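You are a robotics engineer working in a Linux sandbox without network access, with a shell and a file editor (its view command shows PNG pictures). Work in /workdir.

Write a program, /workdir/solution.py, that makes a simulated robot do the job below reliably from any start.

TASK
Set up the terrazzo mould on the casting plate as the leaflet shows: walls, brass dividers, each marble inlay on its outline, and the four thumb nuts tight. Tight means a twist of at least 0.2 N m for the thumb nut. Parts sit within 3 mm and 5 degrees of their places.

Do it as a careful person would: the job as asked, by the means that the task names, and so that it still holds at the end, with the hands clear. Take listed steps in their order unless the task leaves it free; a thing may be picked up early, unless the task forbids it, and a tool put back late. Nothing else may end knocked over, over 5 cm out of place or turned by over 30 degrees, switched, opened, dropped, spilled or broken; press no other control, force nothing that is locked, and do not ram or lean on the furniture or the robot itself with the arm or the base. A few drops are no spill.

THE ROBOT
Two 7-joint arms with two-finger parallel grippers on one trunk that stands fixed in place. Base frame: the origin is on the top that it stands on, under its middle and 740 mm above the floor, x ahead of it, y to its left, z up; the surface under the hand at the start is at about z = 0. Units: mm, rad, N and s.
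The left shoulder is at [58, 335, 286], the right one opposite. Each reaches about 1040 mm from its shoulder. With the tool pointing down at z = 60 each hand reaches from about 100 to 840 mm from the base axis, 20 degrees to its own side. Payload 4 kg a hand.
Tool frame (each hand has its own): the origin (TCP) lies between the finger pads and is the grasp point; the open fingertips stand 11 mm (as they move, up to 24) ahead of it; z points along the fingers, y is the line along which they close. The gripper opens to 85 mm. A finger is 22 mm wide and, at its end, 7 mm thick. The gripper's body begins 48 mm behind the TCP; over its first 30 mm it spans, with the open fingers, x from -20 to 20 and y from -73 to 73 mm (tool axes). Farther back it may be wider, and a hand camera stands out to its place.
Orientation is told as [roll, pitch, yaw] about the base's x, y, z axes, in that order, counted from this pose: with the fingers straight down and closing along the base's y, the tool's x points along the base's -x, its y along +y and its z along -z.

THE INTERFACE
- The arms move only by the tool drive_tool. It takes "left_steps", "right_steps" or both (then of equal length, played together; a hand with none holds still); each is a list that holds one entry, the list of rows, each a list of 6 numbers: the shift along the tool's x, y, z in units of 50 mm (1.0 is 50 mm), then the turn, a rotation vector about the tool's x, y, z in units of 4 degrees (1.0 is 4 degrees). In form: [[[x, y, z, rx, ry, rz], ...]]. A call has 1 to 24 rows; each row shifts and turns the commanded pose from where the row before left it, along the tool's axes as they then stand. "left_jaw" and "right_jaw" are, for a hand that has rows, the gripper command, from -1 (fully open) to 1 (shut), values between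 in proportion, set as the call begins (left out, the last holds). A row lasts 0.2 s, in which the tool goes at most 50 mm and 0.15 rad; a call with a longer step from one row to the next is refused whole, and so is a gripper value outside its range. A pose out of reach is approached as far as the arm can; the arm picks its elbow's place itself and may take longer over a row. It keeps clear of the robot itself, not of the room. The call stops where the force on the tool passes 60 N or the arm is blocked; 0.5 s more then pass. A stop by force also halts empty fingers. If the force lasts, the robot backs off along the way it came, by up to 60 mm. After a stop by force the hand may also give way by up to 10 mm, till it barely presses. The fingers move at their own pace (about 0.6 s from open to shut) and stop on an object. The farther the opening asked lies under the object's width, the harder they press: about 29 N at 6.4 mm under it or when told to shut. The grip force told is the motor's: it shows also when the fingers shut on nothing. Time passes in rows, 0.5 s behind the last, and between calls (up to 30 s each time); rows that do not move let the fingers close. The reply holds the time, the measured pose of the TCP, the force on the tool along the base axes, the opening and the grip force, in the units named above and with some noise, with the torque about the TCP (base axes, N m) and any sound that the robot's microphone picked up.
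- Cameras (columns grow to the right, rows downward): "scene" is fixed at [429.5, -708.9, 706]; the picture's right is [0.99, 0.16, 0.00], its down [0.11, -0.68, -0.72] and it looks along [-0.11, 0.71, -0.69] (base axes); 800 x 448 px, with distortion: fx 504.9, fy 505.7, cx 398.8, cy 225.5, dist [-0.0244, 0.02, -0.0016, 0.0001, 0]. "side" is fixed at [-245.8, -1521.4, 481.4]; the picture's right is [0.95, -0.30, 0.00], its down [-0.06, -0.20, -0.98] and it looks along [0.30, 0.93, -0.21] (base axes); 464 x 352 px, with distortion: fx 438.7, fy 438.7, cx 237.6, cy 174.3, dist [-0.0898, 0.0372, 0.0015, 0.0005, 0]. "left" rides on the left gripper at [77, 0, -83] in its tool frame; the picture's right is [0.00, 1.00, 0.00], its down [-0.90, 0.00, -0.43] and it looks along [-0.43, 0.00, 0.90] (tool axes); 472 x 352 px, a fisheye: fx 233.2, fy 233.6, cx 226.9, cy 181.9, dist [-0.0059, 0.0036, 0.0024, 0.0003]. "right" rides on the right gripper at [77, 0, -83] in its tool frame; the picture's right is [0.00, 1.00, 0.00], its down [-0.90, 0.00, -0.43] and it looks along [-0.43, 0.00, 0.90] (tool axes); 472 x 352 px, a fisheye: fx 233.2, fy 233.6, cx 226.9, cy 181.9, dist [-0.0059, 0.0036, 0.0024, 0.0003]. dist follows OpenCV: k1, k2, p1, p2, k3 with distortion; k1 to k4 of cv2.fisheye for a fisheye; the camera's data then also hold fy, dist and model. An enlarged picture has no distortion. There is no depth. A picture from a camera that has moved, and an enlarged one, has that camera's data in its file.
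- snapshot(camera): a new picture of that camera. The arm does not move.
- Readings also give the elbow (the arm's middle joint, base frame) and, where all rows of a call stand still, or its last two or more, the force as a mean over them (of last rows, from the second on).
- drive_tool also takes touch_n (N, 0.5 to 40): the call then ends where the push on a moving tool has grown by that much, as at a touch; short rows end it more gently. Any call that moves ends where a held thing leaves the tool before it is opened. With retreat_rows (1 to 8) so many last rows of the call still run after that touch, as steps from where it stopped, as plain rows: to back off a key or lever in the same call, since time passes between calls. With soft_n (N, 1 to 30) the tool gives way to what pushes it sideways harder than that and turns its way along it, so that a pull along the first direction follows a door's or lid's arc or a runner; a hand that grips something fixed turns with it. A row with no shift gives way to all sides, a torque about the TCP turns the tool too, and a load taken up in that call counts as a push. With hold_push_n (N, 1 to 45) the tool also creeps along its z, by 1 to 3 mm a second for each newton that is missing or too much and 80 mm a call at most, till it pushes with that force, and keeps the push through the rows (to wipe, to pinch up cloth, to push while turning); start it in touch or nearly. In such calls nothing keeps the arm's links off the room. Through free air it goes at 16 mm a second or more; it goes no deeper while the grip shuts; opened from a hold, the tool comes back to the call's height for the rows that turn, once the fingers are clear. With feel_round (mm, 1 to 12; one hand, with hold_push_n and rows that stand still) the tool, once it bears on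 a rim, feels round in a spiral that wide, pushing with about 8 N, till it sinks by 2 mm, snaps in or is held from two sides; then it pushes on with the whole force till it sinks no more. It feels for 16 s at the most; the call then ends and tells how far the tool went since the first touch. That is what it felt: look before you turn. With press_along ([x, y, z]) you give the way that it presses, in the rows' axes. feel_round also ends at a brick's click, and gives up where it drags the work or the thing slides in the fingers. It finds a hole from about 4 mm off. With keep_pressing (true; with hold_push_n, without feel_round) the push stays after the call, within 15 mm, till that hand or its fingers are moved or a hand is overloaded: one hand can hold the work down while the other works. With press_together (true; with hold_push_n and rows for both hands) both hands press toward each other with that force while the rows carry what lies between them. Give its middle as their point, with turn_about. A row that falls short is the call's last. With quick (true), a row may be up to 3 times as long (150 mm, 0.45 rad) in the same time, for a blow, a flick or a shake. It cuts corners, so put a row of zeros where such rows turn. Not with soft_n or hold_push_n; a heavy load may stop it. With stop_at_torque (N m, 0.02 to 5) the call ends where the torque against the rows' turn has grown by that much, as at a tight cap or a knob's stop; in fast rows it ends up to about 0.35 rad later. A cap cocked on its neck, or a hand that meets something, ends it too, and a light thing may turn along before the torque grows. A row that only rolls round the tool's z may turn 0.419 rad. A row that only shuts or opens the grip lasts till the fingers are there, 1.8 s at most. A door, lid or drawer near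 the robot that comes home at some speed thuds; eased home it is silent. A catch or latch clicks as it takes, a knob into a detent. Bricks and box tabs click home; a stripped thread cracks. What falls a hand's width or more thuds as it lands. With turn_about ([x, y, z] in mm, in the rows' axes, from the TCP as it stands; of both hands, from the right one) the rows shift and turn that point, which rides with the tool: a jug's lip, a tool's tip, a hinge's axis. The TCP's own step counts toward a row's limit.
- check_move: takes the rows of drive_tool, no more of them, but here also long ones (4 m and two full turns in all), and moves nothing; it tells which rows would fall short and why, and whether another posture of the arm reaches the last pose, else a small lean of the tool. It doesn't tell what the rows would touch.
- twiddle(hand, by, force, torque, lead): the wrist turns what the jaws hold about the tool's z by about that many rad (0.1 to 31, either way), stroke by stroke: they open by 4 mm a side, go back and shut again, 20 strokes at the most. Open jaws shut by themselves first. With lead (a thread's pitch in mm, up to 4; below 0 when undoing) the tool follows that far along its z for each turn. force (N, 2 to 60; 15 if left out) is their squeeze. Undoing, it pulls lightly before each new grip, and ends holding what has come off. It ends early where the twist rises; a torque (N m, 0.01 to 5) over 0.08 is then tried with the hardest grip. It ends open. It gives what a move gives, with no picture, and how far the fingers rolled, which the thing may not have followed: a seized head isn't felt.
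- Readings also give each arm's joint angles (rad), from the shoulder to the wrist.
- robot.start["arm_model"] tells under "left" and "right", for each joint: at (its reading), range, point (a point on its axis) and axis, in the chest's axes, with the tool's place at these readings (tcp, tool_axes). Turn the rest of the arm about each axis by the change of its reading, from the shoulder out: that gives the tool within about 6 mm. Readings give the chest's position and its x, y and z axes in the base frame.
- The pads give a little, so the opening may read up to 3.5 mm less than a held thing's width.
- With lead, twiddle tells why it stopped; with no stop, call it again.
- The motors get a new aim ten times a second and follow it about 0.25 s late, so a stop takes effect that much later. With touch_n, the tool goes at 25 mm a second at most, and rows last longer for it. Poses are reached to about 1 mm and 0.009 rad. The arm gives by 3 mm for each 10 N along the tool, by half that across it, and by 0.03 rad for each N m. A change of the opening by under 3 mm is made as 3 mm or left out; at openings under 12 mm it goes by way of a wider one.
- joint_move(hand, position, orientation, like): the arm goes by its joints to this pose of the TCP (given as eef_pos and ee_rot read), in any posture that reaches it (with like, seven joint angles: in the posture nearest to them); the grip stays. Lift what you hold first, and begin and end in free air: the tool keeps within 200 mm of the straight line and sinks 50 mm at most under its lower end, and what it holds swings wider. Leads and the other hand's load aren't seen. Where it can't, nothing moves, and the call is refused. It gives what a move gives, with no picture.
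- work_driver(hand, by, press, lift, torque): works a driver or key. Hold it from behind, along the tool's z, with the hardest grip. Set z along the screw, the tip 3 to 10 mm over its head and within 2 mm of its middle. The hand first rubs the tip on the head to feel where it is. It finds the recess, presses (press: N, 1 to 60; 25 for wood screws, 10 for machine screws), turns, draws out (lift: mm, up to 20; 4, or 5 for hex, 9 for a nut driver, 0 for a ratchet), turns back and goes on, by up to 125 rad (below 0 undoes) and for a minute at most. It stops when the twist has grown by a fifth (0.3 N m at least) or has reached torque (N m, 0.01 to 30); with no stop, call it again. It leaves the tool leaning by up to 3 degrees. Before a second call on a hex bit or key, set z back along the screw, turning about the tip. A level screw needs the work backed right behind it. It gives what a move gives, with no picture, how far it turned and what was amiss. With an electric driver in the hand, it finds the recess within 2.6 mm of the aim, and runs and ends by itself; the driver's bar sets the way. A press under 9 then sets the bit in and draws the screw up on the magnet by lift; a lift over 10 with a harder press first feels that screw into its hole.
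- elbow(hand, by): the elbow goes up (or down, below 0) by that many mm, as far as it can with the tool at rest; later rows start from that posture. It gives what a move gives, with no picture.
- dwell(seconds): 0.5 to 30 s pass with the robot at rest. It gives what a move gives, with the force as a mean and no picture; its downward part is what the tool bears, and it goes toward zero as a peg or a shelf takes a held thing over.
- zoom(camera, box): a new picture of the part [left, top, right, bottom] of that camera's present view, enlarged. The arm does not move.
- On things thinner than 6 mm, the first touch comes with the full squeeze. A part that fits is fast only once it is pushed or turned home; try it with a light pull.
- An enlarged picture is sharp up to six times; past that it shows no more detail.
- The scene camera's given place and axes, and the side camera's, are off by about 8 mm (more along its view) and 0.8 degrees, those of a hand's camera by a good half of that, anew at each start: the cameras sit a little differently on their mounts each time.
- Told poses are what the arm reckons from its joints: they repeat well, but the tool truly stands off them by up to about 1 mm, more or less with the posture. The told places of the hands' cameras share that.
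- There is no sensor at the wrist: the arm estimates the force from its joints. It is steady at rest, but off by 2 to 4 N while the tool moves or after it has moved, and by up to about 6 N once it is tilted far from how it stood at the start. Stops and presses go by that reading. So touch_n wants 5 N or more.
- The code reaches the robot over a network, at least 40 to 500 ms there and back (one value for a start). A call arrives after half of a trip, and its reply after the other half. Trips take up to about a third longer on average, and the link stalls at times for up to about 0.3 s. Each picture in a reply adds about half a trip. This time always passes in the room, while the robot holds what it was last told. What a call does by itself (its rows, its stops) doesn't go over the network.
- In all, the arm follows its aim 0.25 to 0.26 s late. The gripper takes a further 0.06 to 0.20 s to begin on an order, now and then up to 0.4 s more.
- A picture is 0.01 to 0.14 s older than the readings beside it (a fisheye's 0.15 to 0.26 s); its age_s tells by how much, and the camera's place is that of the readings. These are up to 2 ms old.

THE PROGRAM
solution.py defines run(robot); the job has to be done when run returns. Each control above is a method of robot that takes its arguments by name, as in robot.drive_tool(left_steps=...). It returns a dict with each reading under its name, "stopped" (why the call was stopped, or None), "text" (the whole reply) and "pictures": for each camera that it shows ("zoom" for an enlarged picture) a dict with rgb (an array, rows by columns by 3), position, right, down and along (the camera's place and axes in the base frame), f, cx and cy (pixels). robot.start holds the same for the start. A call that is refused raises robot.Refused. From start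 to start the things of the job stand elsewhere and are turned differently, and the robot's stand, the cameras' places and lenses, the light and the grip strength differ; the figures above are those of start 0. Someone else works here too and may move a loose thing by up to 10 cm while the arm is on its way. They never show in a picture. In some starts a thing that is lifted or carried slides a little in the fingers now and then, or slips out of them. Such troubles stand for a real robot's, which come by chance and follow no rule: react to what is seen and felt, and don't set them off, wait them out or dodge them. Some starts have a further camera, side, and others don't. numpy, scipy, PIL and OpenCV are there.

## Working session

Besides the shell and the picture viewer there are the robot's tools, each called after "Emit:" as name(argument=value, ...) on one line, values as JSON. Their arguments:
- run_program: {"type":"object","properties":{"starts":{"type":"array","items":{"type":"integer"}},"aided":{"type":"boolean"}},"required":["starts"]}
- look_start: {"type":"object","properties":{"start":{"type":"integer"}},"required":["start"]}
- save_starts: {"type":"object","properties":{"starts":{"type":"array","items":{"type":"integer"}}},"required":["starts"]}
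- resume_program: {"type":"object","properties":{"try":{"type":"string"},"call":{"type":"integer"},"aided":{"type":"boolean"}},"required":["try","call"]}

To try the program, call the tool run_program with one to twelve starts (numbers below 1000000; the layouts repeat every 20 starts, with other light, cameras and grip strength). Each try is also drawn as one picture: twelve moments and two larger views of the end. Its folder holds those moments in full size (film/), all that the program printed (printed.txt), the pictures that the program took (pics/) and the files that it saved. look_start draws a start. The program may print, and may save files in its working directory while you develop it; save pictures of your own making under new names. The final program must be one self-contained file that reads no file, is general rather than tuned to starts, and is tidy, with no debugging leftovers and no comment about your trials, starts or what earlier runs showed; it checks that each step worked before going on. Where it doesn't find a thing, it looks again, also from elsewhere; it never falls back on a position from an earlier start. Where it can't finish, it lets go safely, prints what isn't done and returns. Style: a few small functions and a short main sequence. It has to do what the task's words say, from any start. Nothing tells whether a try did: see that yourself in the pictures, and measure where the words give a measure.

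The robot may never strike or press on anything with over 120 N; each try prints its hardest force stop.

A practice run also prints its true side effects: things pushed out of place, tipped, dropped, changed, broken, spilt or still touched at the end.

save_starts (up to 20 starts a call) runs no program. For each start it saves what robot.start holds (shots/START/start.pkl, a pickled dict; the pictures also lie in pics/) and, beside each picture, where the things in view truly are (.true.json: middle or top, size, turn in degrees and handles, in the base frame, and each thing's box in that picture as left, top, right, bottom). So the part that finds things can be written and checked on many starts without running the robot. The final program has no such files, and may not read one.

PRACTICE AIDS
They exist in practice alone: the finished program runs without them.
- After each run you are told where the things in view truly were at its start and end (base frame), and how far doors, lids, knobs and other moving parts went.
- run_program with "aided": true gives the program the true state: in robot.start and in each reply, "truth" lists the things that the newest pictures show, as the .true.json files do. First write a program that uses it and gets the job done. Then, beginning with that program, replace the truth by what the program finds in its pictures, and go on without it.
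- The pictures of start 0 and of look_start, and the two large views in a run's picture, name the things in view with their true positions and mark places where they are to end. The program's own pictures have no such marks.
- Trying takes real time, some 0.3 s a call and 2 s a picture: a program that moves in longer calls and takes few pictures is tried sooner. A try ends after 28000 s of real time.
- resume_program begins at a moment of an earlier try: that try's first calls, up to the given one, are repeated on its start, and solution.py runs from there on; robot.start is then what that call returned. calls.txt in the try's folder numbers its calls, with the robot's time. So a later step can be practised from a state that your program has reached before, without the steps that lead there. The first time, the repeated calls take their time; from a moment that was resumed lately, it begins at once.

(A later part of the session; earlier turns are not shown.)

```bash
cd /workdir; cat > base.py <<'E'
import numpy as np, cv2, pickle
from scipy.spatial.transform import Rotation as Rot
R0=np.diag([-1.,1,-1])
def rmat(rpy): return Rot.from_euler('xyz',rpy).as_matrix()@R0
class Bot:
    def __init__(s,robot):
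        s.r=robot; s.last=robot.start
    def pose(s,h): return np.array(s.last[h+'_eef_pos'],float), rmat(s.last[h+'_ee_rot'])
    def go(s,h,p,rpy,jaw=None,step=45,**kw):
        p0,Ra=s.pose(h); Rb=rmat(rpy); p=np.array(p,float)
        rv=Rot.from_matrix(Ra.T@Rb).as_rotvec()
        n=int(max(1,np.ceil(np.linalg.norm(p-p0)/step),np.ceil(np.linalg.norm(rv)/0.14)))
        rows=[];R=Ra
        for i in range(n):
            rows.append(list(R.T@(p-p0)/n/50)+list(rv/n/np.radians(4)))
            R=R@Rot.from_rotvec(rv/n).as_matrix()
        for i in range(0,n,24):
            a={h+'_steps':[rows[i:i+24]]}
            if jaw is not None: a[h+'_jaw']=jaw
            s.last=s.r.drive_tool(**a,**kw)
        return s.last
E
cat base.py > solution.py; cat >> solution.py <<'E'
def run(robot):
    b=Bot(robot)
    print(robot.start.get('truth'))
    r=b.go('right',[430,-20,330],[0,-0.5,0])
    print(r['text'], list(r['pictures']), r.keys())
    r=robot.snapshot(camera='right'); print(r['text'])
    for box in ([110,20,350,200],[130,40,230,115],[220,40,320,115],[130,110,230,185],[220,110,320,185]):
        r=robot.zoom(camera='right',box=box); print(r['text'],{k:(v.shape if k=='rgb' else v) for k,v in r['pictures']['zoom'].items()})
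    r=robot.zoom(camera='scene',box=[500,100,720,420]);print({k:(v.shape if k=='rgb' else v) for k,v in r['pictures']['zoom'].items()})
E
```

```text
(no output)
```

Emit:
run_program(starts=[0], aided=true)

```text
start 0: the program ran to its end; ended at 3 s after 8 calls; force stops 0; side effects: none; picture: runs/002_start0/film.png
truly, at the start (base frame, mm): side wall middle [379.0, 230.0, 14.0], turned -179.0 degrees; end wall middle [374.0, 435.0, 14.0], turned 167.0 degrees; side wall middle [389.0, 295.0, 14.0], turned -179.0 degrees; end wall middle [188.0, 465.0, 14.0], turned 68.0 degrees; long divider middle [369.0, -230.0, 18.0], turned 0.0 degrees; short divider middle [385.0, -270.0, 18.0], turned 0.0 degrees; short divider middle [385.0, -310.0, 18.0], turned 0.0 degrees; short divider middle [385.0, -350.0, 18.0], turned 0.0 degrees; round inlay middle [91.0, 84.0, 12.0], turned -120.0 degrees; round inlay middle [196.0, 297.0, 12.0], turned -168.0 degrees; square inlay middle [220.0, -1.0, 12.0], turned -170.0 degrees; square inlay middle [476.0, -180.0, 12.0], turned 85.0 degrees; round inlay middle [246.0, -281.0, 12.0], turned 109.0 degrees; round inlay middle [534.0, 166.0, 12.0], turned 52.0 degrees; hexagon inlay middle [145.0, -132.0, 12.0], turned 134.0 degrees; hexagon inlay middle [161.0, 132.0, 12.0], turned -43.0 degrees
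truly, at the end (base frame, mm): side wall middle [379.0, 230.0, 14.0], turned -179.0 degrees; end wall middle [374.0, 435.0, 14.0], turned 167.0 degrees; side wall middle [389.0, 295.0, 14.0], turned -179.0 degrees; end wall middle [188.0, 465.0, 14.0], turned 68.0 degrees; long divider middle [369.0, -230.0, 18.0], turned 0.0 degrees; short divider middle [385.0, -270.0, 18.0], turned 0.0 degrees; short divider middle [385.0, -310.0, 18.0], turned 0.0 degrees; short divider middle [385.0, -350.0, 18.0], turned 0.0 degrees; round inlay middle [91.0, 84.0, 12.0], turned -120.0 degrees; round inlay middle [196.0, 297.0, 12.0], turned -168.0 degrees; square inlay middle [220.0, -1.0, 12.0], turned -170.0 degrees; square inlay middle [476.0, -180.0, 12.0], turned 85.0 degrees; round inlay middle [246.0, -281.0, 12.0], turned 109.0 degrees; round inlay middle [534.0, 166.0, 12.0], turned 52.0 degrees; hexagon inlay middle [145.0, -132.0, 12.0], turned 134.0 degrees; hexagon inlay middle [161.0, 132.0, 12.0], turned -43.0 degrees
2
right_gripper_force: 0.1
right_joint angles: [0.578, 0.234, -0.463, 1.663, 0.6, 1.073, 1.883]
right_elbow: [143.0, -282.9, 696.1]
right joints allow a turn about the tool's z of: [5.061, -1.222]
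chest position: [0.0, 0.1, 285.9]
chest axes: [[1.0, 0.0, 0.0], [0.0, 1.0, 0.0], [0.0, 0.0, 1.0]] [] dict_keys(['stopped', 'text', 'time', 'left_eef_pos', 'left_ee_rot', 'left_contact_force', 'left_torque', 'left_finger_gap', 'left_gripper_force', 'left_joint angles', 'left_elbow', 'right_eef_pos', 'right_ee_rot', 'right_contact_force', 'right_torque', 'right_finger_gap', 'right_gripper_force', 'right_joint angles', 'right_elbow', "right joints allow a turn about the tool's z of", 'chest position', 'chest axes', 'truth', 'pictures'])
taken
1.45 times; it has an f, cx and cy of its own {'position': array([323.9, -19.8, 366.5]), 'right': array([ 6.0e-04,  1.0e+00, -1.5e-03]), 'down': array([5.900e-01, 8.000e-04, 8.074e-01]), 'along': array([ 0.8074, -0.0013, -0.59  ]), 'f': 337.7, 'cx': 228.2, 'cy': 381.3, 'age_s': 0.231, 'rgb': (472, 472, 3)}
3.83 times; it has an f, cx and cy of its own {'position': array([323.8, -20. , 366.5]), 'right': array([ 5.0e-04,  1.0e+00, -1.5e-03]), 'down': array([0.5899, 0.0009, 0.8074]), 'along': array([ 0.8074, -0.0012, -0.5899]), 'f': 894.3, 'cx': 458.3, 'cy': 702.8, 'age_s': 0.205, 'rgb': (472, 472, 3)}
3.86 times; it has an f, cx and cy of its own {'position': array([323.8, -20. , 366.5]), 'right': array([ 5.0e-04,  1.0e+00, -1.4e-03]), 'down': array([0.5899, 0.0009, 0.8075]), 'along': array([ 0.8075, -0.0012, -0.5899]), 'f': 901.0, 'cx': 30.5, 'cy': 704.3, 'age_s': 0.222, 'rgb': (472, 472, 3)}
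4.29 times; it has an f, cx and cy of its own {'position': array([323.8, -20. , 366.5]), 'right': array([ 5.0e-04,  1.0e+00, -1.5e-03]), 'down': array([0.5899, 0.0009, 0.8075]), 'along': array([ 0.8075, -0.0012, -0.5899]), 'f': 1000.2, 'cx': 457.9, 'cy': 398.4, 'age_s': 0.229, 'rgb': (472, 472, 3)}
4.32 times; it has an f, cx and cy of its own {'position': array([323.8, -20. , 366.5]), 'right': array([ 6.0e-04,  1.0e+00, -1.5e-03]), 'down': array([0.59  , 0.0009, 0.8074]), 'along': array([ 0.8074, -0.0013, -0.59  ]), 'f': 1007.4, 'cx': 30.7, 'cy': 398.7, 'age_s': 0.203, 'rgb': (472, 472, 3)}
{'position': array([ 429.5, -708.9,  706. ]), 'right': array([0.9874, 0.1581, 0.    ]), 'down': array([ 0.1091, -0.6816, -0.7235]), 'along': array([-0.1144,  0.7144, -0.6903]), 'f': 702.6, 'cx': 231.3, 'cy': 174.8, 'age_s': 0.018, 'rgb': (448, 800, 3)}
```

```bash
cd /workdir; ls -R runs/002_start0 | head -50; cat runs/002_start0/calls.txt; head -c 1500 runs/002_start0/printed.txt; cat runs/002_start0/pics/*zoom*.json | head -c 600; python3 - <<'E'
import cv2,glob,numpy as np
f=sorted(glob.glob('runs/002_start0/pics/*zoom*.png'));print(f)
ims=[cv2.imread(x) for x in f[:5]]
r=cv2.imread(sorted(glob.glob('runs/002_start0/pics/*right.png'))[-1]); r=np.vstack([r,np.zeros((120,472,3),np.uint8)])
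cv2.imwrite('v/a.png',np.vstack([np.hstack([r,ims[1],ims[2]]),np.hstack([ims[0],ims[3],ims[4]])]))
E
```

```text
runs/002_start0:
calls.txt
film
film.png
pics
printed.txt
solution.py

runs/002_start0/film:
00_0s.png
01_0s.png
02_0s.png
03_0s.png
04_0s.png
05_0s.png
06_3s.png
07_3s.png
08_3s.png
09_3s.png
10_3s.png
11_3s.png

runs/002_start0/pics:
000_left.json
000_left.png
000_right.json
000_right.png
000_scene.json
000_scene.png
000_side.json
000_side.png
002_right.json
002_right.png
003_zoom.json
003_zoom.png
004_zoom.json
004_zoom.png
005_zoom.json
005_zoom.png
006_zoom.json
006_zoom.png
007_zoom.json
007_zoom.png
008_zoom.json
008_zoom.png
1 1.4 s drive_tool
2 1.6 s snapshot
3 1.8 s zoom
4 2.1 s zoom
5 2.3 s zoom
6 2.5 s zoom
7 2.8 s zoom
8 3.1 s zoom
[{'name': 'side wall', 'centre': [379.0, 230.0, 14.0], 'size': [306.0, 24.0, 28.0], 'yaw': -179.0, 'tilt': 0, 'foot_top_z': [0.0, 28.0]}, {'name': 'end wall', 'centre': [374.0, 435.0, 14.0], 'size': [123.0, 10.0, 28.0], 'yaw': 167.0, 'tilt': 0, 'foot_top_z': [0.0, 28.0]}, {'name': 'side wall', 'centre': [389.0, 295.0, 14.0], 'size': [306.0, 24.0, 28.0], 'yaw': -179.0, 'tilt': 0, 'foot_top_z': [0.0, 28.0]}, {'name': 'end wall', 'centre': [188.0, 465.0, 14.0], 'size': [123.0, 10.0, 28.0], 'yaw': 68.0, 'tilt': 0, 'foot_top_z': [0.0, 28.0]}, {'name': 'long divider', 'centre': [369.0, -230.0, 18.0], 'size': [238.0, 3.0, 24.0], 'yaw': 0.0, 'tilt': 0, 'foot_top_z': [6.0, 30.0]}, {'name': 'short divider', 'centre': [385.0, -270.0, 18.0], 'size': [123.0, 3.0, 24.0], 'yaw': 0.0, 'tilt': 0, 'foot_top_z': [6.0, 30.0]}, {'name': 'short divider', 'centre': [385.0, -310.0, 18.0], 'size': [123.0, 3.0, 24.0], 'yaw': 0.0, 'tilt': 0, 'foot_top_z': [6.0, 30.0]}, {'name': 'short divider', 'centre': [385.0, -350.0, 18.0], 'size': [123.0, 3.0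, 24.0], 'yaw': 0.0, 'tilt': 0, 'foot_top_z': [6.0, 30.0]}, {'name': 'round inlay', 'centre': [91.0, 84.0, 12.0], 'size': [26.0, 26.0, 24.0], 'yaw': -120.0, 'tilt': 0, 'foot_top_z': [0.0, 24.0]}, {'name': 'round inlay', 'centre': [196.0, 297.0, 12.0], 'size': [26.0, 26.0, 24.0], 'yaw': -168.0, 'tilt': 0, 'foot_top_z': [0.0, 24.0]}, {'name': 'square inlay', 'centre': [220.0, -1.0, 12.0], 'size': [24.0, 24.0, 24.0], 'yaw': -170.0, 'tilt': 0, 'foot_top_z': [0.0, 2{"position": [323.9, -19.8, 366.5], "right": [0.0006, 1.0, -0.0015], "down": [0.59, 0.0008, 0.8074], "along": [0.8074, -0.0013, -0.59], "f": 337.7, "cx": 228.2, "cy": 381.3, "age_s": 0.231}{"position": [323.8, -20.0, 366.5], "right": [0.0005, 1.0, -0.0015], "down": [0.5899, 0.0009, 0.8074], "along": [0.8074, -0.0012, -0.5899], "f": 894.3, "cx": 458.3, "cy": 702.8, "age_s": 0.205}{"position": [323.8, -20.0, 366.5], "right": [0.0005, 1.0, -0.0014], "down": [0.5899, 0.0009, 0.8075], "along": [0.8075, -0.0012, -0.5899], "f": 901.0, "cx": 30.5, "cy": 704.3, "age_s": 0.222}{"position": [323.8, -20.0['runs/002_start0/pics/003_zoom.png', 'runs/002_start0/pics/004_zoom.png', 'runs/002_start0/pics/005_zoom.png', 'runs/002_start0/pics/006_zoom.png', 'runs/002_start0/pics/007_zoom.png', 'runs/002_start0/pics/008_zoom.png']
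```

View /workdir/v/a.png

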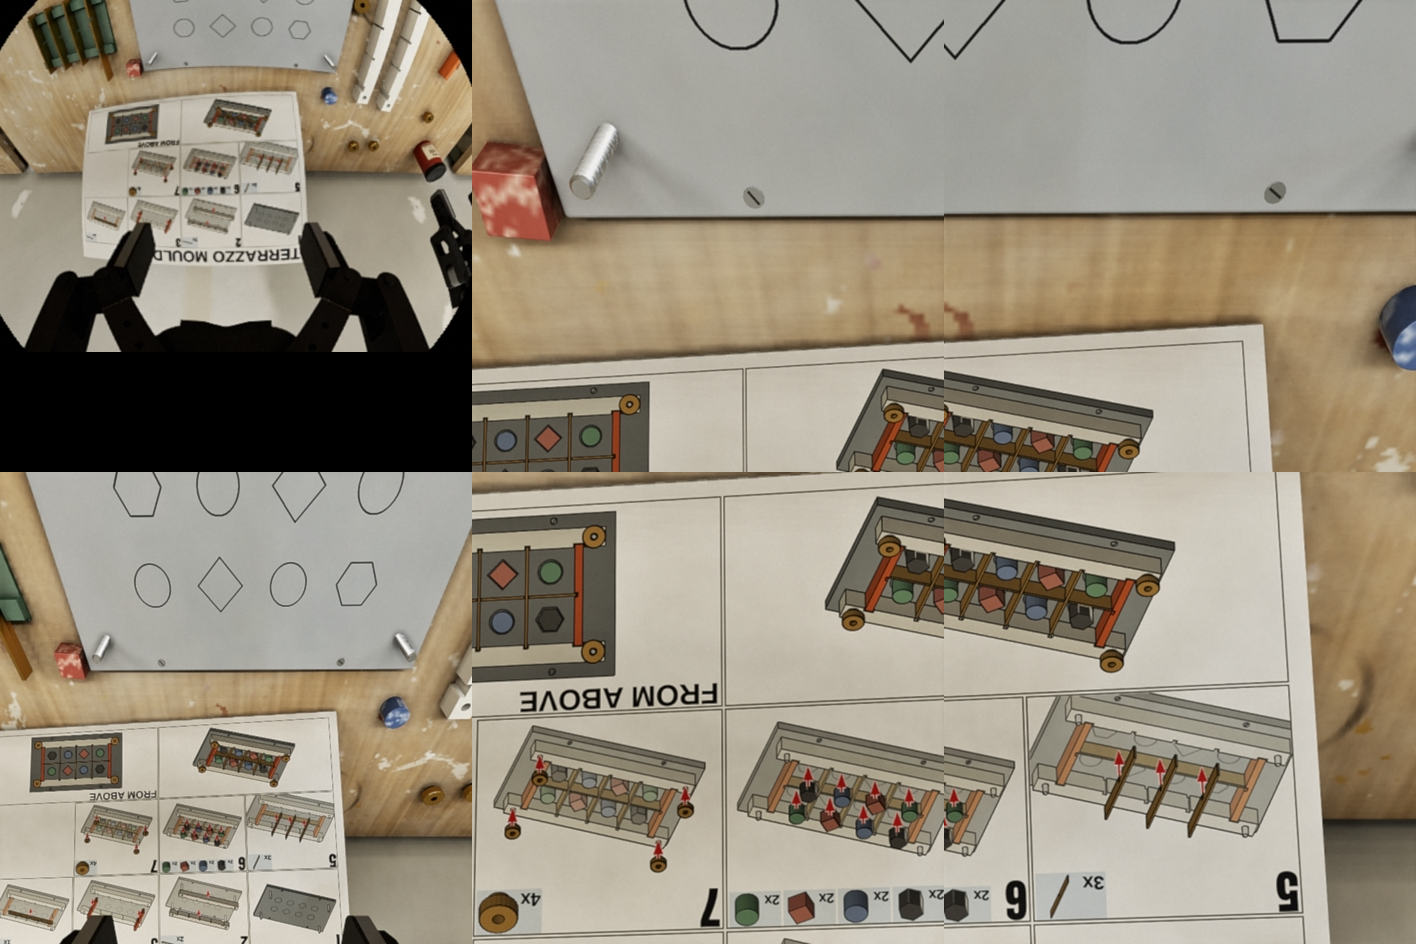

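```bash
cd /workdir; cat base.py > solution.py; cat >> solution.py <<'E'
def run(robot):
    b=Bot(robot)
    P={}
    def z(tag,h,box):
        r=robot.zoom(camera=h,box=box); P.setdefault(tag,[]).append(r['pictures']['zoom'])
    r=b.go('left',[476,330,290],[0,0,0])
    r=b.go('right',[440,-40,330],[0,-0.85,0])
    r=robot.snapshot(camera='right')
    for y in (20,90,160):
        for x in (90,160,230,300):
            z('leaf','right',[x,y,x+76,y+76])
    r=b.go('right',[380,-300,170],[0,0.3,0])
    r=robot.snapshot(camera='right')
    for y in (20,120):
        for x in (130,230):
            z('rack','right',[x,y,x+110,y+110])
    r=b.go('right',[400,-200,120],[0,-0.2,-1.57])
    r=robot.snapshot(camera='right')
    z('rack2','right',[120,40,340,240])
    r=b.go('left',[400,262,200],[0,0.3,0])
    r=robot.snapshot(camera='left')
    for y in (0,80,160):
        z('wall','left',[180,y,280,y+100])
    r=b.go('left',[380,360,140],[0,-0.1,-1.57])
    r=robot.snapshot(camera='left')
    for x in (50,170,290):
        z('wall2','left',[x,80,x+130,210])
    r=b.go('left',[400,330,140],[0,-0.1,1.3])
    r=robot.snapshot(camera='left')
    z('end','left',[150,60,310,220])
    r=b.go('left',[530,400,100],[0,0,0])
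    r=robot.snapshot(camera='left')
    z('nut','left',[150,60,310,220])
    pickle.dump(P,open('P.pkl','wb'))
E
```

```text
(no output)
```

Emit:
run_program(starts=[0], aided=true)

```text
start 0: the program ran to its end; ended at 29 s after 40 calls; force stops 0; side effects: none; picture: runs/003_start0/film.png
truly, at the start (base frame, mm): side wall middle [379.0, 230.0, 14.0], turned -179.0 degrees; end wall middle [374.0, 435.0, 14.0], turned 167.0 degrees; side wall middle [389.0, 295.0, 14.0], turned -179.0 degrees; end wall middle [188.0, 465.0, 14.0], turned 68.0 degrees; long divider middle [369.0, -230.0, 18.0], turned 0.0 degrees; short divider middle [385.0, -270.0, 18.0], turned 0.0 degrees; short divider middle [385.0, -310.0, 18.0], turned 0.0 degrees; short divider middle [385.0, -350.0, 18.0], turned 0.0 degrees; round inlay middle [91.0, 84.0, 12.0], turned -120.0 degrees; round inlay middle [196.0, 297.0, 12.0], turned -168.0 degrees; square inlay middle [220.0, -1.0, 12.0], turned -170.0 degrees; square inlay middle [476.0, -180.0, 12.0], turned 85.0 degrees; round inlay middle [246.0, -281.0, 12.0], turned 109.0 degrees; round inlay middle [534.0, 166.0, 12.0], turned 52.0 degrees; hexagon inlay middle [145.0, -132.0, 12.0], turned 134.0 degrees; hexagon inlay middle [161.0, 132.0, 12.0], turned -43.0 degrees
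truly, at the end (base frame, mm): side wall middle [379.0, 230.0, 14.0], turned -179.0 degrees; end wall middle [374.0, 435.0, 14.0], turned 167.0 degrees; side wall middle [389.0, 295.0, 14.0], turned -179.0 degrees; end wall middle [188.0, 465.0, 14.0], turned 68.0 degrees; long divider middle [369.0, -230.0, 18.0], turned 0.0 degrees; short divider middle [385.0, -270.0, 18.0], turned 0.0 degrees; short divider middle [385.0, -310.0, 18.0], turned 0.0 degrees; short divider middle [385.0, -350.0, 18.0], turned 0.0 degrees; round inlay middle [91.0, 84.0, 12.0], turned -120.0 degrees; round inlay middle [196.0, 297.0, 12.0], turned -168.0 degrees; square inlay middle [220.0, -1.0, 12.0], turned -170.0 degrees; square inlay middle [476.0, -180.0, 12.0], turned 85.0 degrees; round inlay middle [246.0, -281.0, 12.0], turned 109.0 degrees; round inlay middle [534.0, 166.0, 12.0], turned 52.0 degrees; hexagon inlay middle [145.0, -132.0, 12.0], turned 134.0 degrees; hexagon inlay middle [161.0, 132.0, 12.0], turned -43.0 degrees
```

```bash
cd /workdir; cat > u.py <<'E'
import cv2,numpy as np,pickle,glob,json
def stitch(ps,f=None,rot=False):
    f=f or np.mean([p['f'] for p in ps])
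    lo=np.min([[-p['cx']/p['f'],-p['cy']/p['f']] for p in ps],0);hi=np.max([[(p['rgb'].shape[1]-p['cx'])/p['f'],(p['rgb'].shape[0]-p['cy'])/p['f']] for p in ps],0)
    W,H=((hi-lo)*f).astype(int); out=np.zeros((H,W,3),np.uint8)
    for p in ps:
        s=f/p['f'];M=np.array([[s,0,-p['cx']*s-lo[0]*f],[0,s,-p['cy']*s-lo[1]*f]])
        cv2.warpAffine(p['rgb'],M,(W,H),out,borderMode=cv2.BORDER_TRANSPARENT)
    out=out[...,::-1]
    return out[::-1,::-1].copy() if rot else out.copy()
def grid(ims,n,size=None):
    h=max(i.shape[0] for i in ims);w=max(i.shape[1] for i in ims)
    ims=[cv2.copyMakeBorder(i if i.ndim==3 else cv2.cvtColor(i,cv2.COLOR_GRAY2BGR),0,h-i.shape[0],0,w-i.shape[1],0) for i in ims]
    while len(ims)%n: ims.append(np.zeros_like(ims[0]))
    g=np.vstack([np.hstack(ims[i:i+n]) for i in range(0,len(ims),n)])
    if size and g.shape[1]>size: g=cv2.resize(g,None,fx=size/g.shape[1],fy=size/g.shape[1],interpolation=cv2.INTER_AREA)
    return g
E
python3 - <<'E'
from u import *
P=pickle.load(open('runs/003_start0/P.pkl','rb'))
s=stitch(P['leaf'],f=1200,rot=True);print(s.shape);cv2.imwrite('v/leaf.png',s)
cv2.imwrite('v/a.png',grid([stitch(P['rack'],700),stitch(P['rack2'],600),stitch(P['wall'],600)],3))
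cv2.imwrite('v/b.png',grid([stitch(P['wall2'],600),np.hstack([P['end'][0]['rgb'][...,::-1],P['nut'][0]['rgb'][...,::-1]])],1))
E
```

```text
(1578, 2151, 3)
```

View /workdir/v/leaf.png

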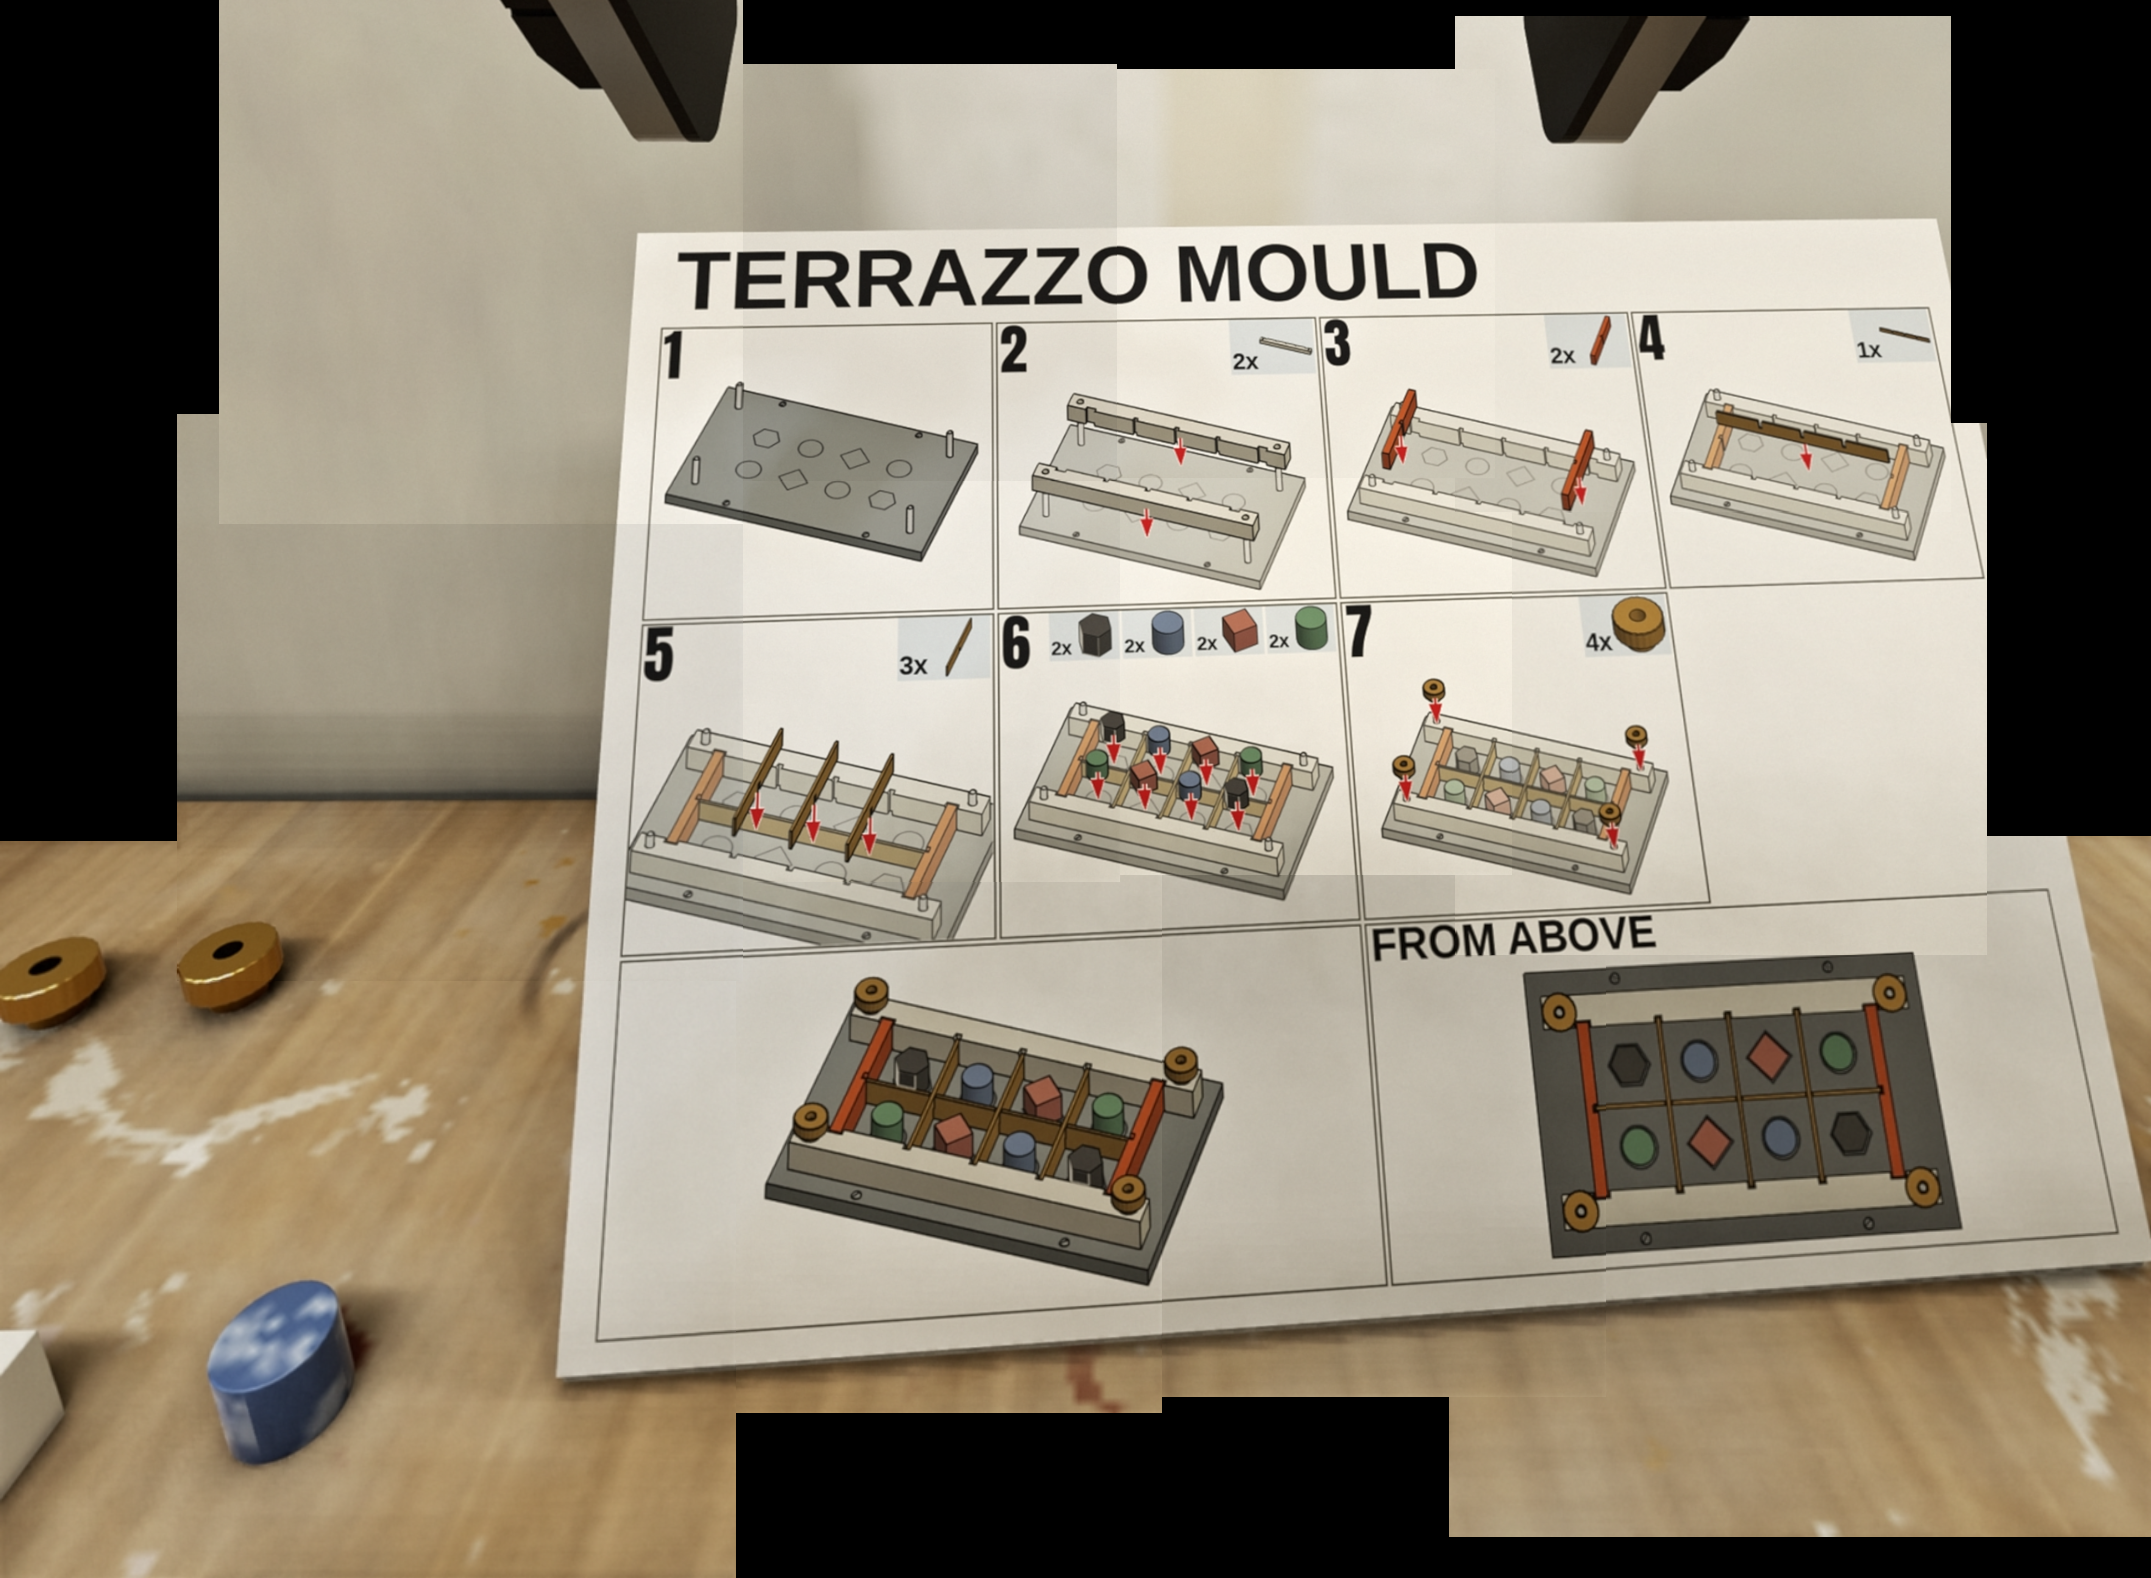

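View /workdir/v/a.png

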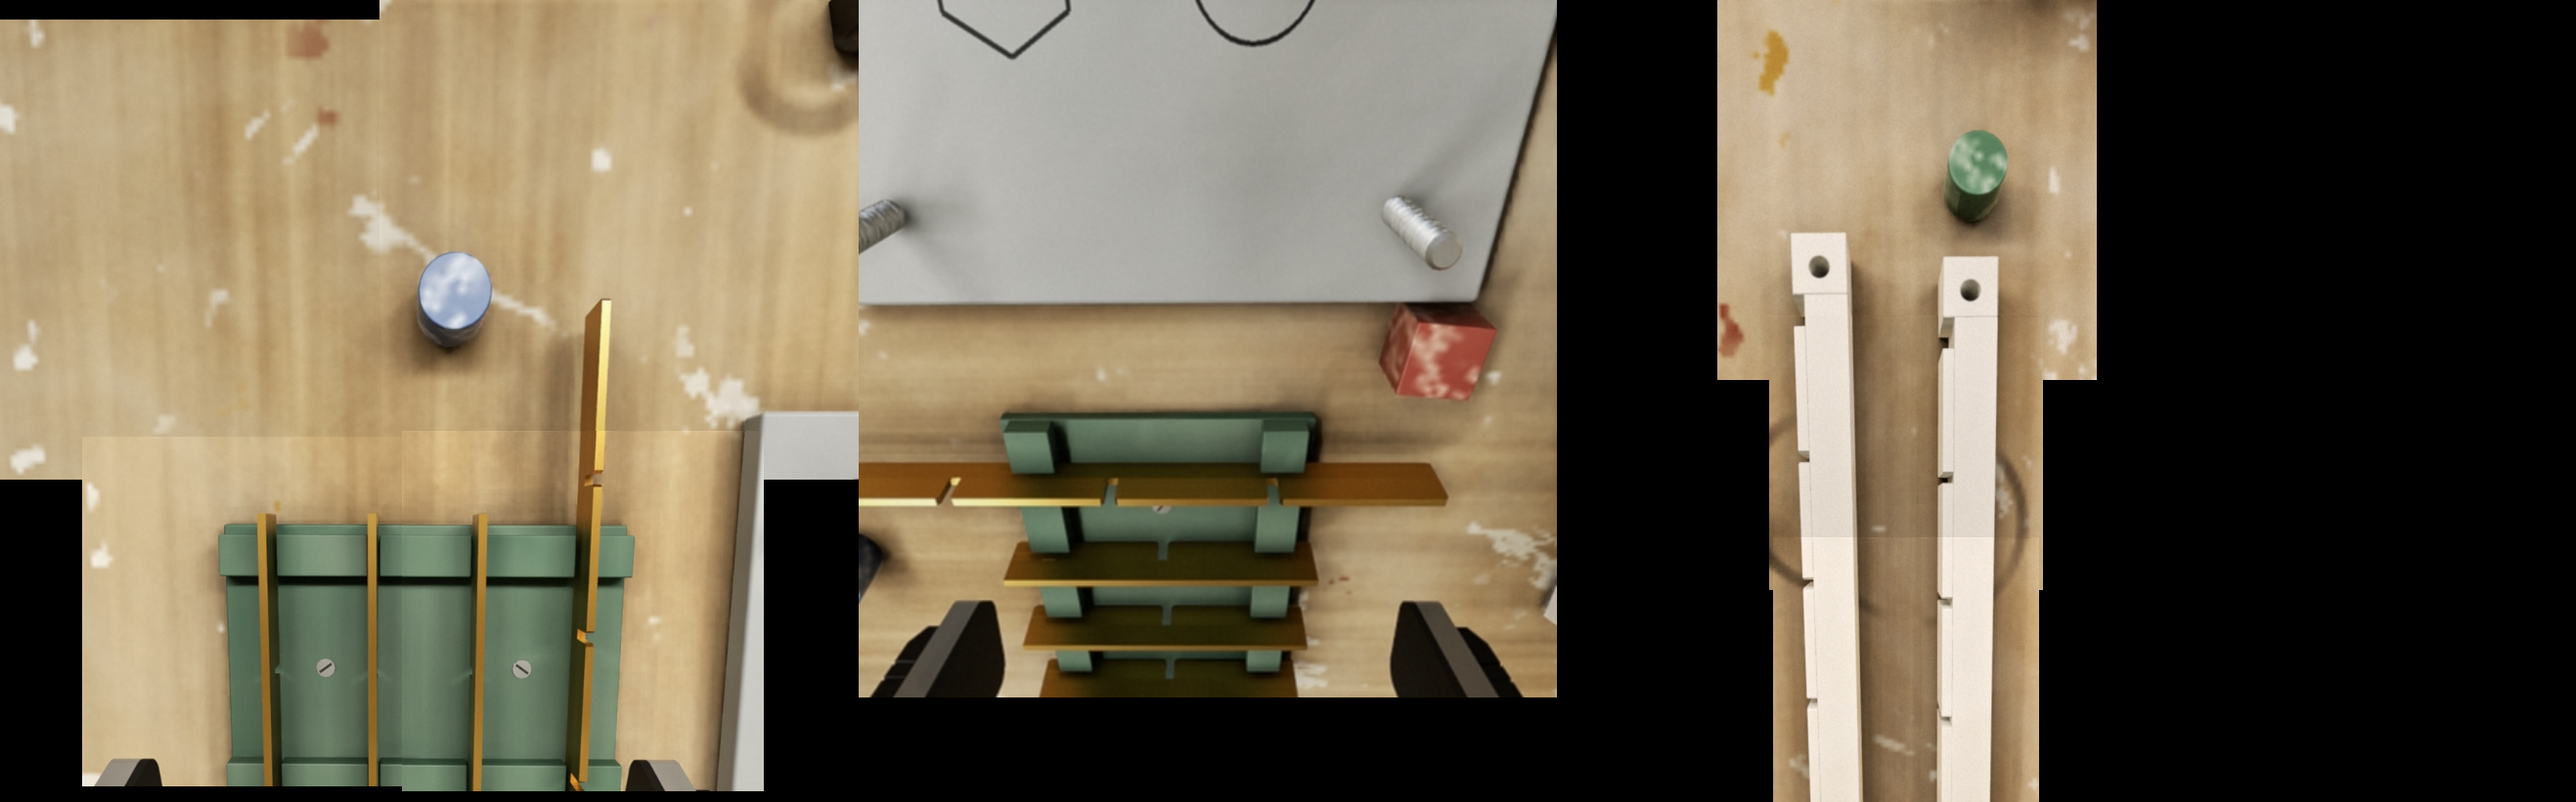

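View /workdir/v/b.png

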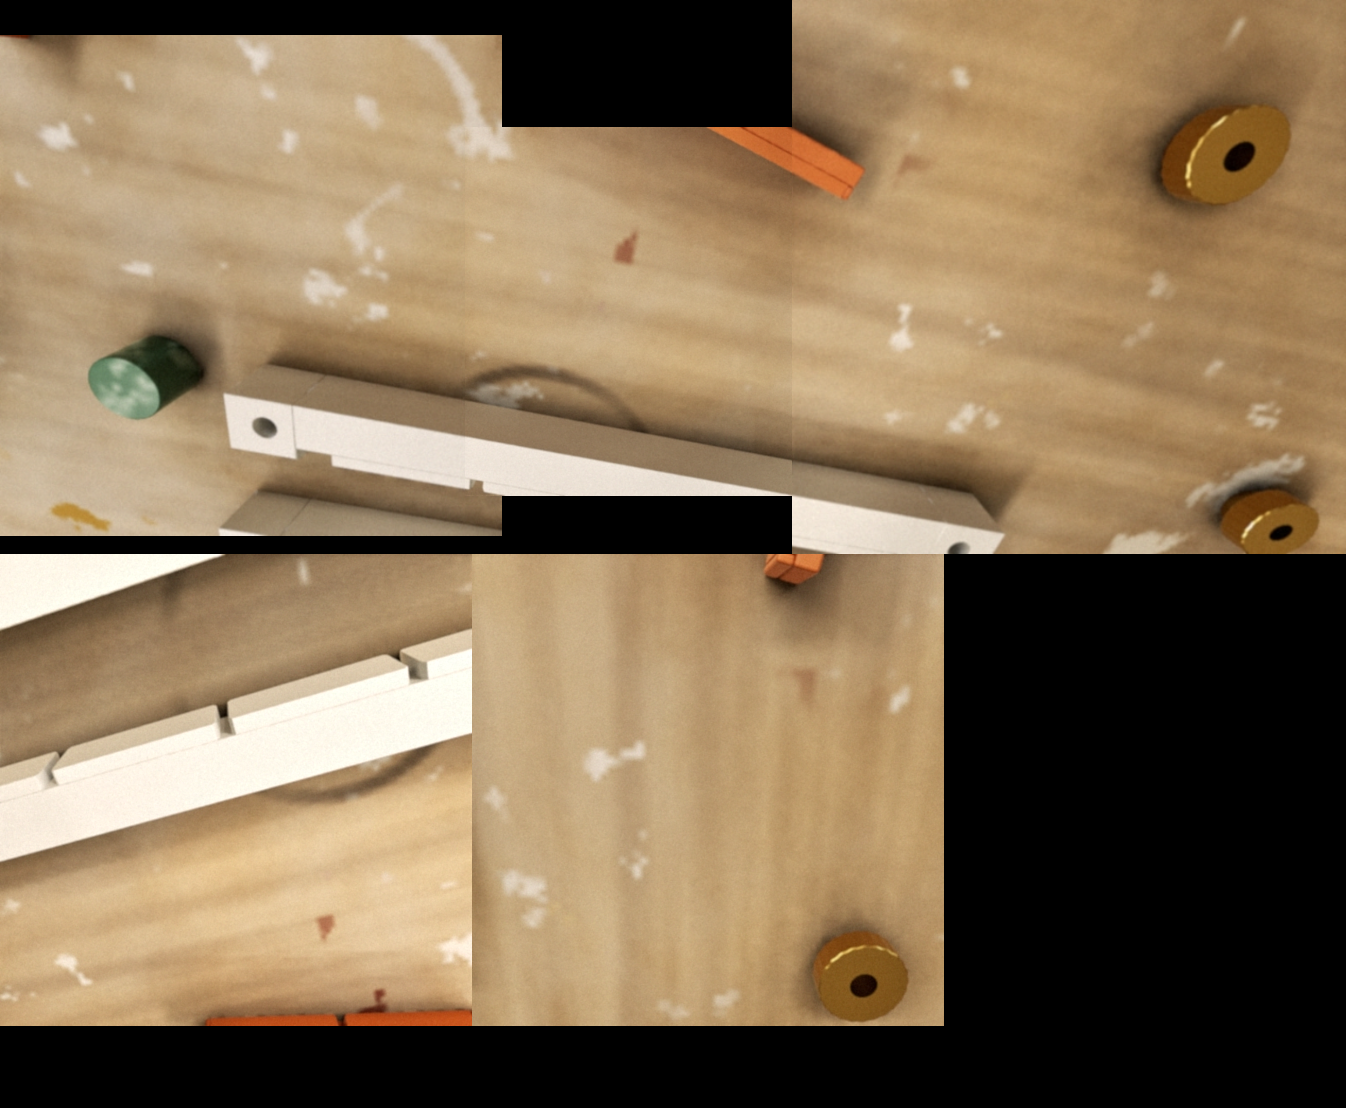

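```bash
cd /workdir; cat > base.py <<'E'
import numpy as np, cv2, pickle, time
from scipy.spatial.transform import Rotation as Rot
R0=np.diag([-1.,1,-1])
def rmat(rpy): return Rot.from_euler('xyz',rpy).as_matrix()@R0
def tool(yaw,pitch=0,roll=0): return rmat([roll,pitch,yaw])
class Bot:
    def __init__(s,robot):
        s.r=robot; s.last=robot.start; s.P={}
    def pose(s,h): return np.array(s.last[h+'_eef_pos'],float), rmat(s.last[h+'_ee_rot'])
    def rows(s,h,p,Rb,step=45):
        p0,Ra=s.pose(h); p=np.array(p,float)
        rv=Rot.from_matrix(Ra.T@Rb).as_rotvec()
        n=int(max(1,np.ceil(np.linalg.norm(p-p0)/step),np.ceil(np.linalg.norm(rv)/0.14)))
        rows=[];R=Ra
        for i in range(n):
            rows.append(list(R.T@(p-p0)/n/50)+list(rv/n/np.radians(4)))
            R=R@Rot.from_rotvec(rv/n).as_matrix()
        return rows
    def go(s,h,p,Rb,jaw=None,step=45,**kw):
        rows=s.rows(h,p,Rb,step)
        for i in range(0,len(rows),24):
            a={h+'_steps':[rows[i:i+24]]}
            if jaw is not None: a[h+'_jaw']=jaw
            s.last=s.r.drive_tool(**a,**kw)
        q,R=s.pose(h)
        print(h,'err',np.round(q-p,1),np.round(Rot.from_matrix(R@Rb.T).as_rotvec(),4),'q',s.last[h+'_joint angles'],'F',s.last[h+'_contact_force'],s.last['stopped'],s.last['time'])
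        return s.last
    def zoom(s,tag,h,pt,half):
        p,R=s.pose(h); C=s.r.start['pictures'][h]
        cam=p+R@[77,0,-83]; A=R@np.array([[0,1,0],[-0.9028,0,-0.43],[-0.43,0,0.9028]]).T
        v=A.T@(np.array(pt)-cam); r=np.hypot(v[0],v[1]); th=np.arctan2(r,v[2])
        u=np.array([C['cx'],C['cy']])+C['f']*th*v[:2]/max(r,1e-9)
        box=[max(0,u[0]-half),max(0,u[1]-half),min(472,u[0]+half),min(352,u[1]+half)]
        r=s.r.zoom(camera=h,box=[int(x) for x in box]); z=dict(r['pictures']['zoom']); z['tcp']=s.pose(h); z['q']=s.last[h+'_joint angles']; z['hand']=h; z['truth']=r.get('truth'); z['box']=box
        s.P.setdefault(tag,[]).append(z); return z
    def view(s,h,pt,dist,yaw,pitch=0.0):
        R=tool(yaw,pitch); ray=R@np.array([-0.26,0,0.966])
        p=np.array(pt)-dist*ray-R@[77,0,-83]
        s.go(h,p,R); s.go(h,p,R)
E
cat base.py > solution.py; cat >> solution.py <<'E'
def run(robot):
    b=Bot(robot); t=time.time()
    c=[385,0,10]
    b.go('left',[400,400,300],tool(0.8))
    for yaw,pitch,d in [(0,.26,330),(-1.57,.26,330),(-3.14,.26,330),(-4.7,.26,330),(-3.14,0.6,280),(-3.14,-.1,280),(-1.57,-.1,280)]:
        b.view('right',c,d,yaw,pitch); b.zoom('right','right',c,105)
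    print(b.last['text'])
    r=robot.check_move(right_steps=[b.rows('right',[49,-431,12],tool(-1.57))]); print(r['text'], r.keys())
    r=robot.check_move(right_steps=[b.rows('right',[400,-431,100],tool(-1.57))]); print(r['text'], r.keys())
    b.go('right',[380,-400,300],tool(-1.57))
    for yaw,pitch,d in [(0,.26,330),(1.57,.26,330),(3.14,.26,330),(4.7,.26,330),(3.14,0.6,280),(3.14,-.1,280),(1.57,-.1,280)]:
        b.view('left',c,d,yaw,pitch); b.zoom('left','left',c,105)
    for x in (315,385,455):
        for y in (-125,-45,45,125):
            b.view('left',[x,y,10],210,1.57,.26); b.zoom('close','left',[x,y,10],60)
    pickle.dump(b.P,open('P.pkl','wb'))
    print(time.time()-t)
E
```

```text
(no output)
```

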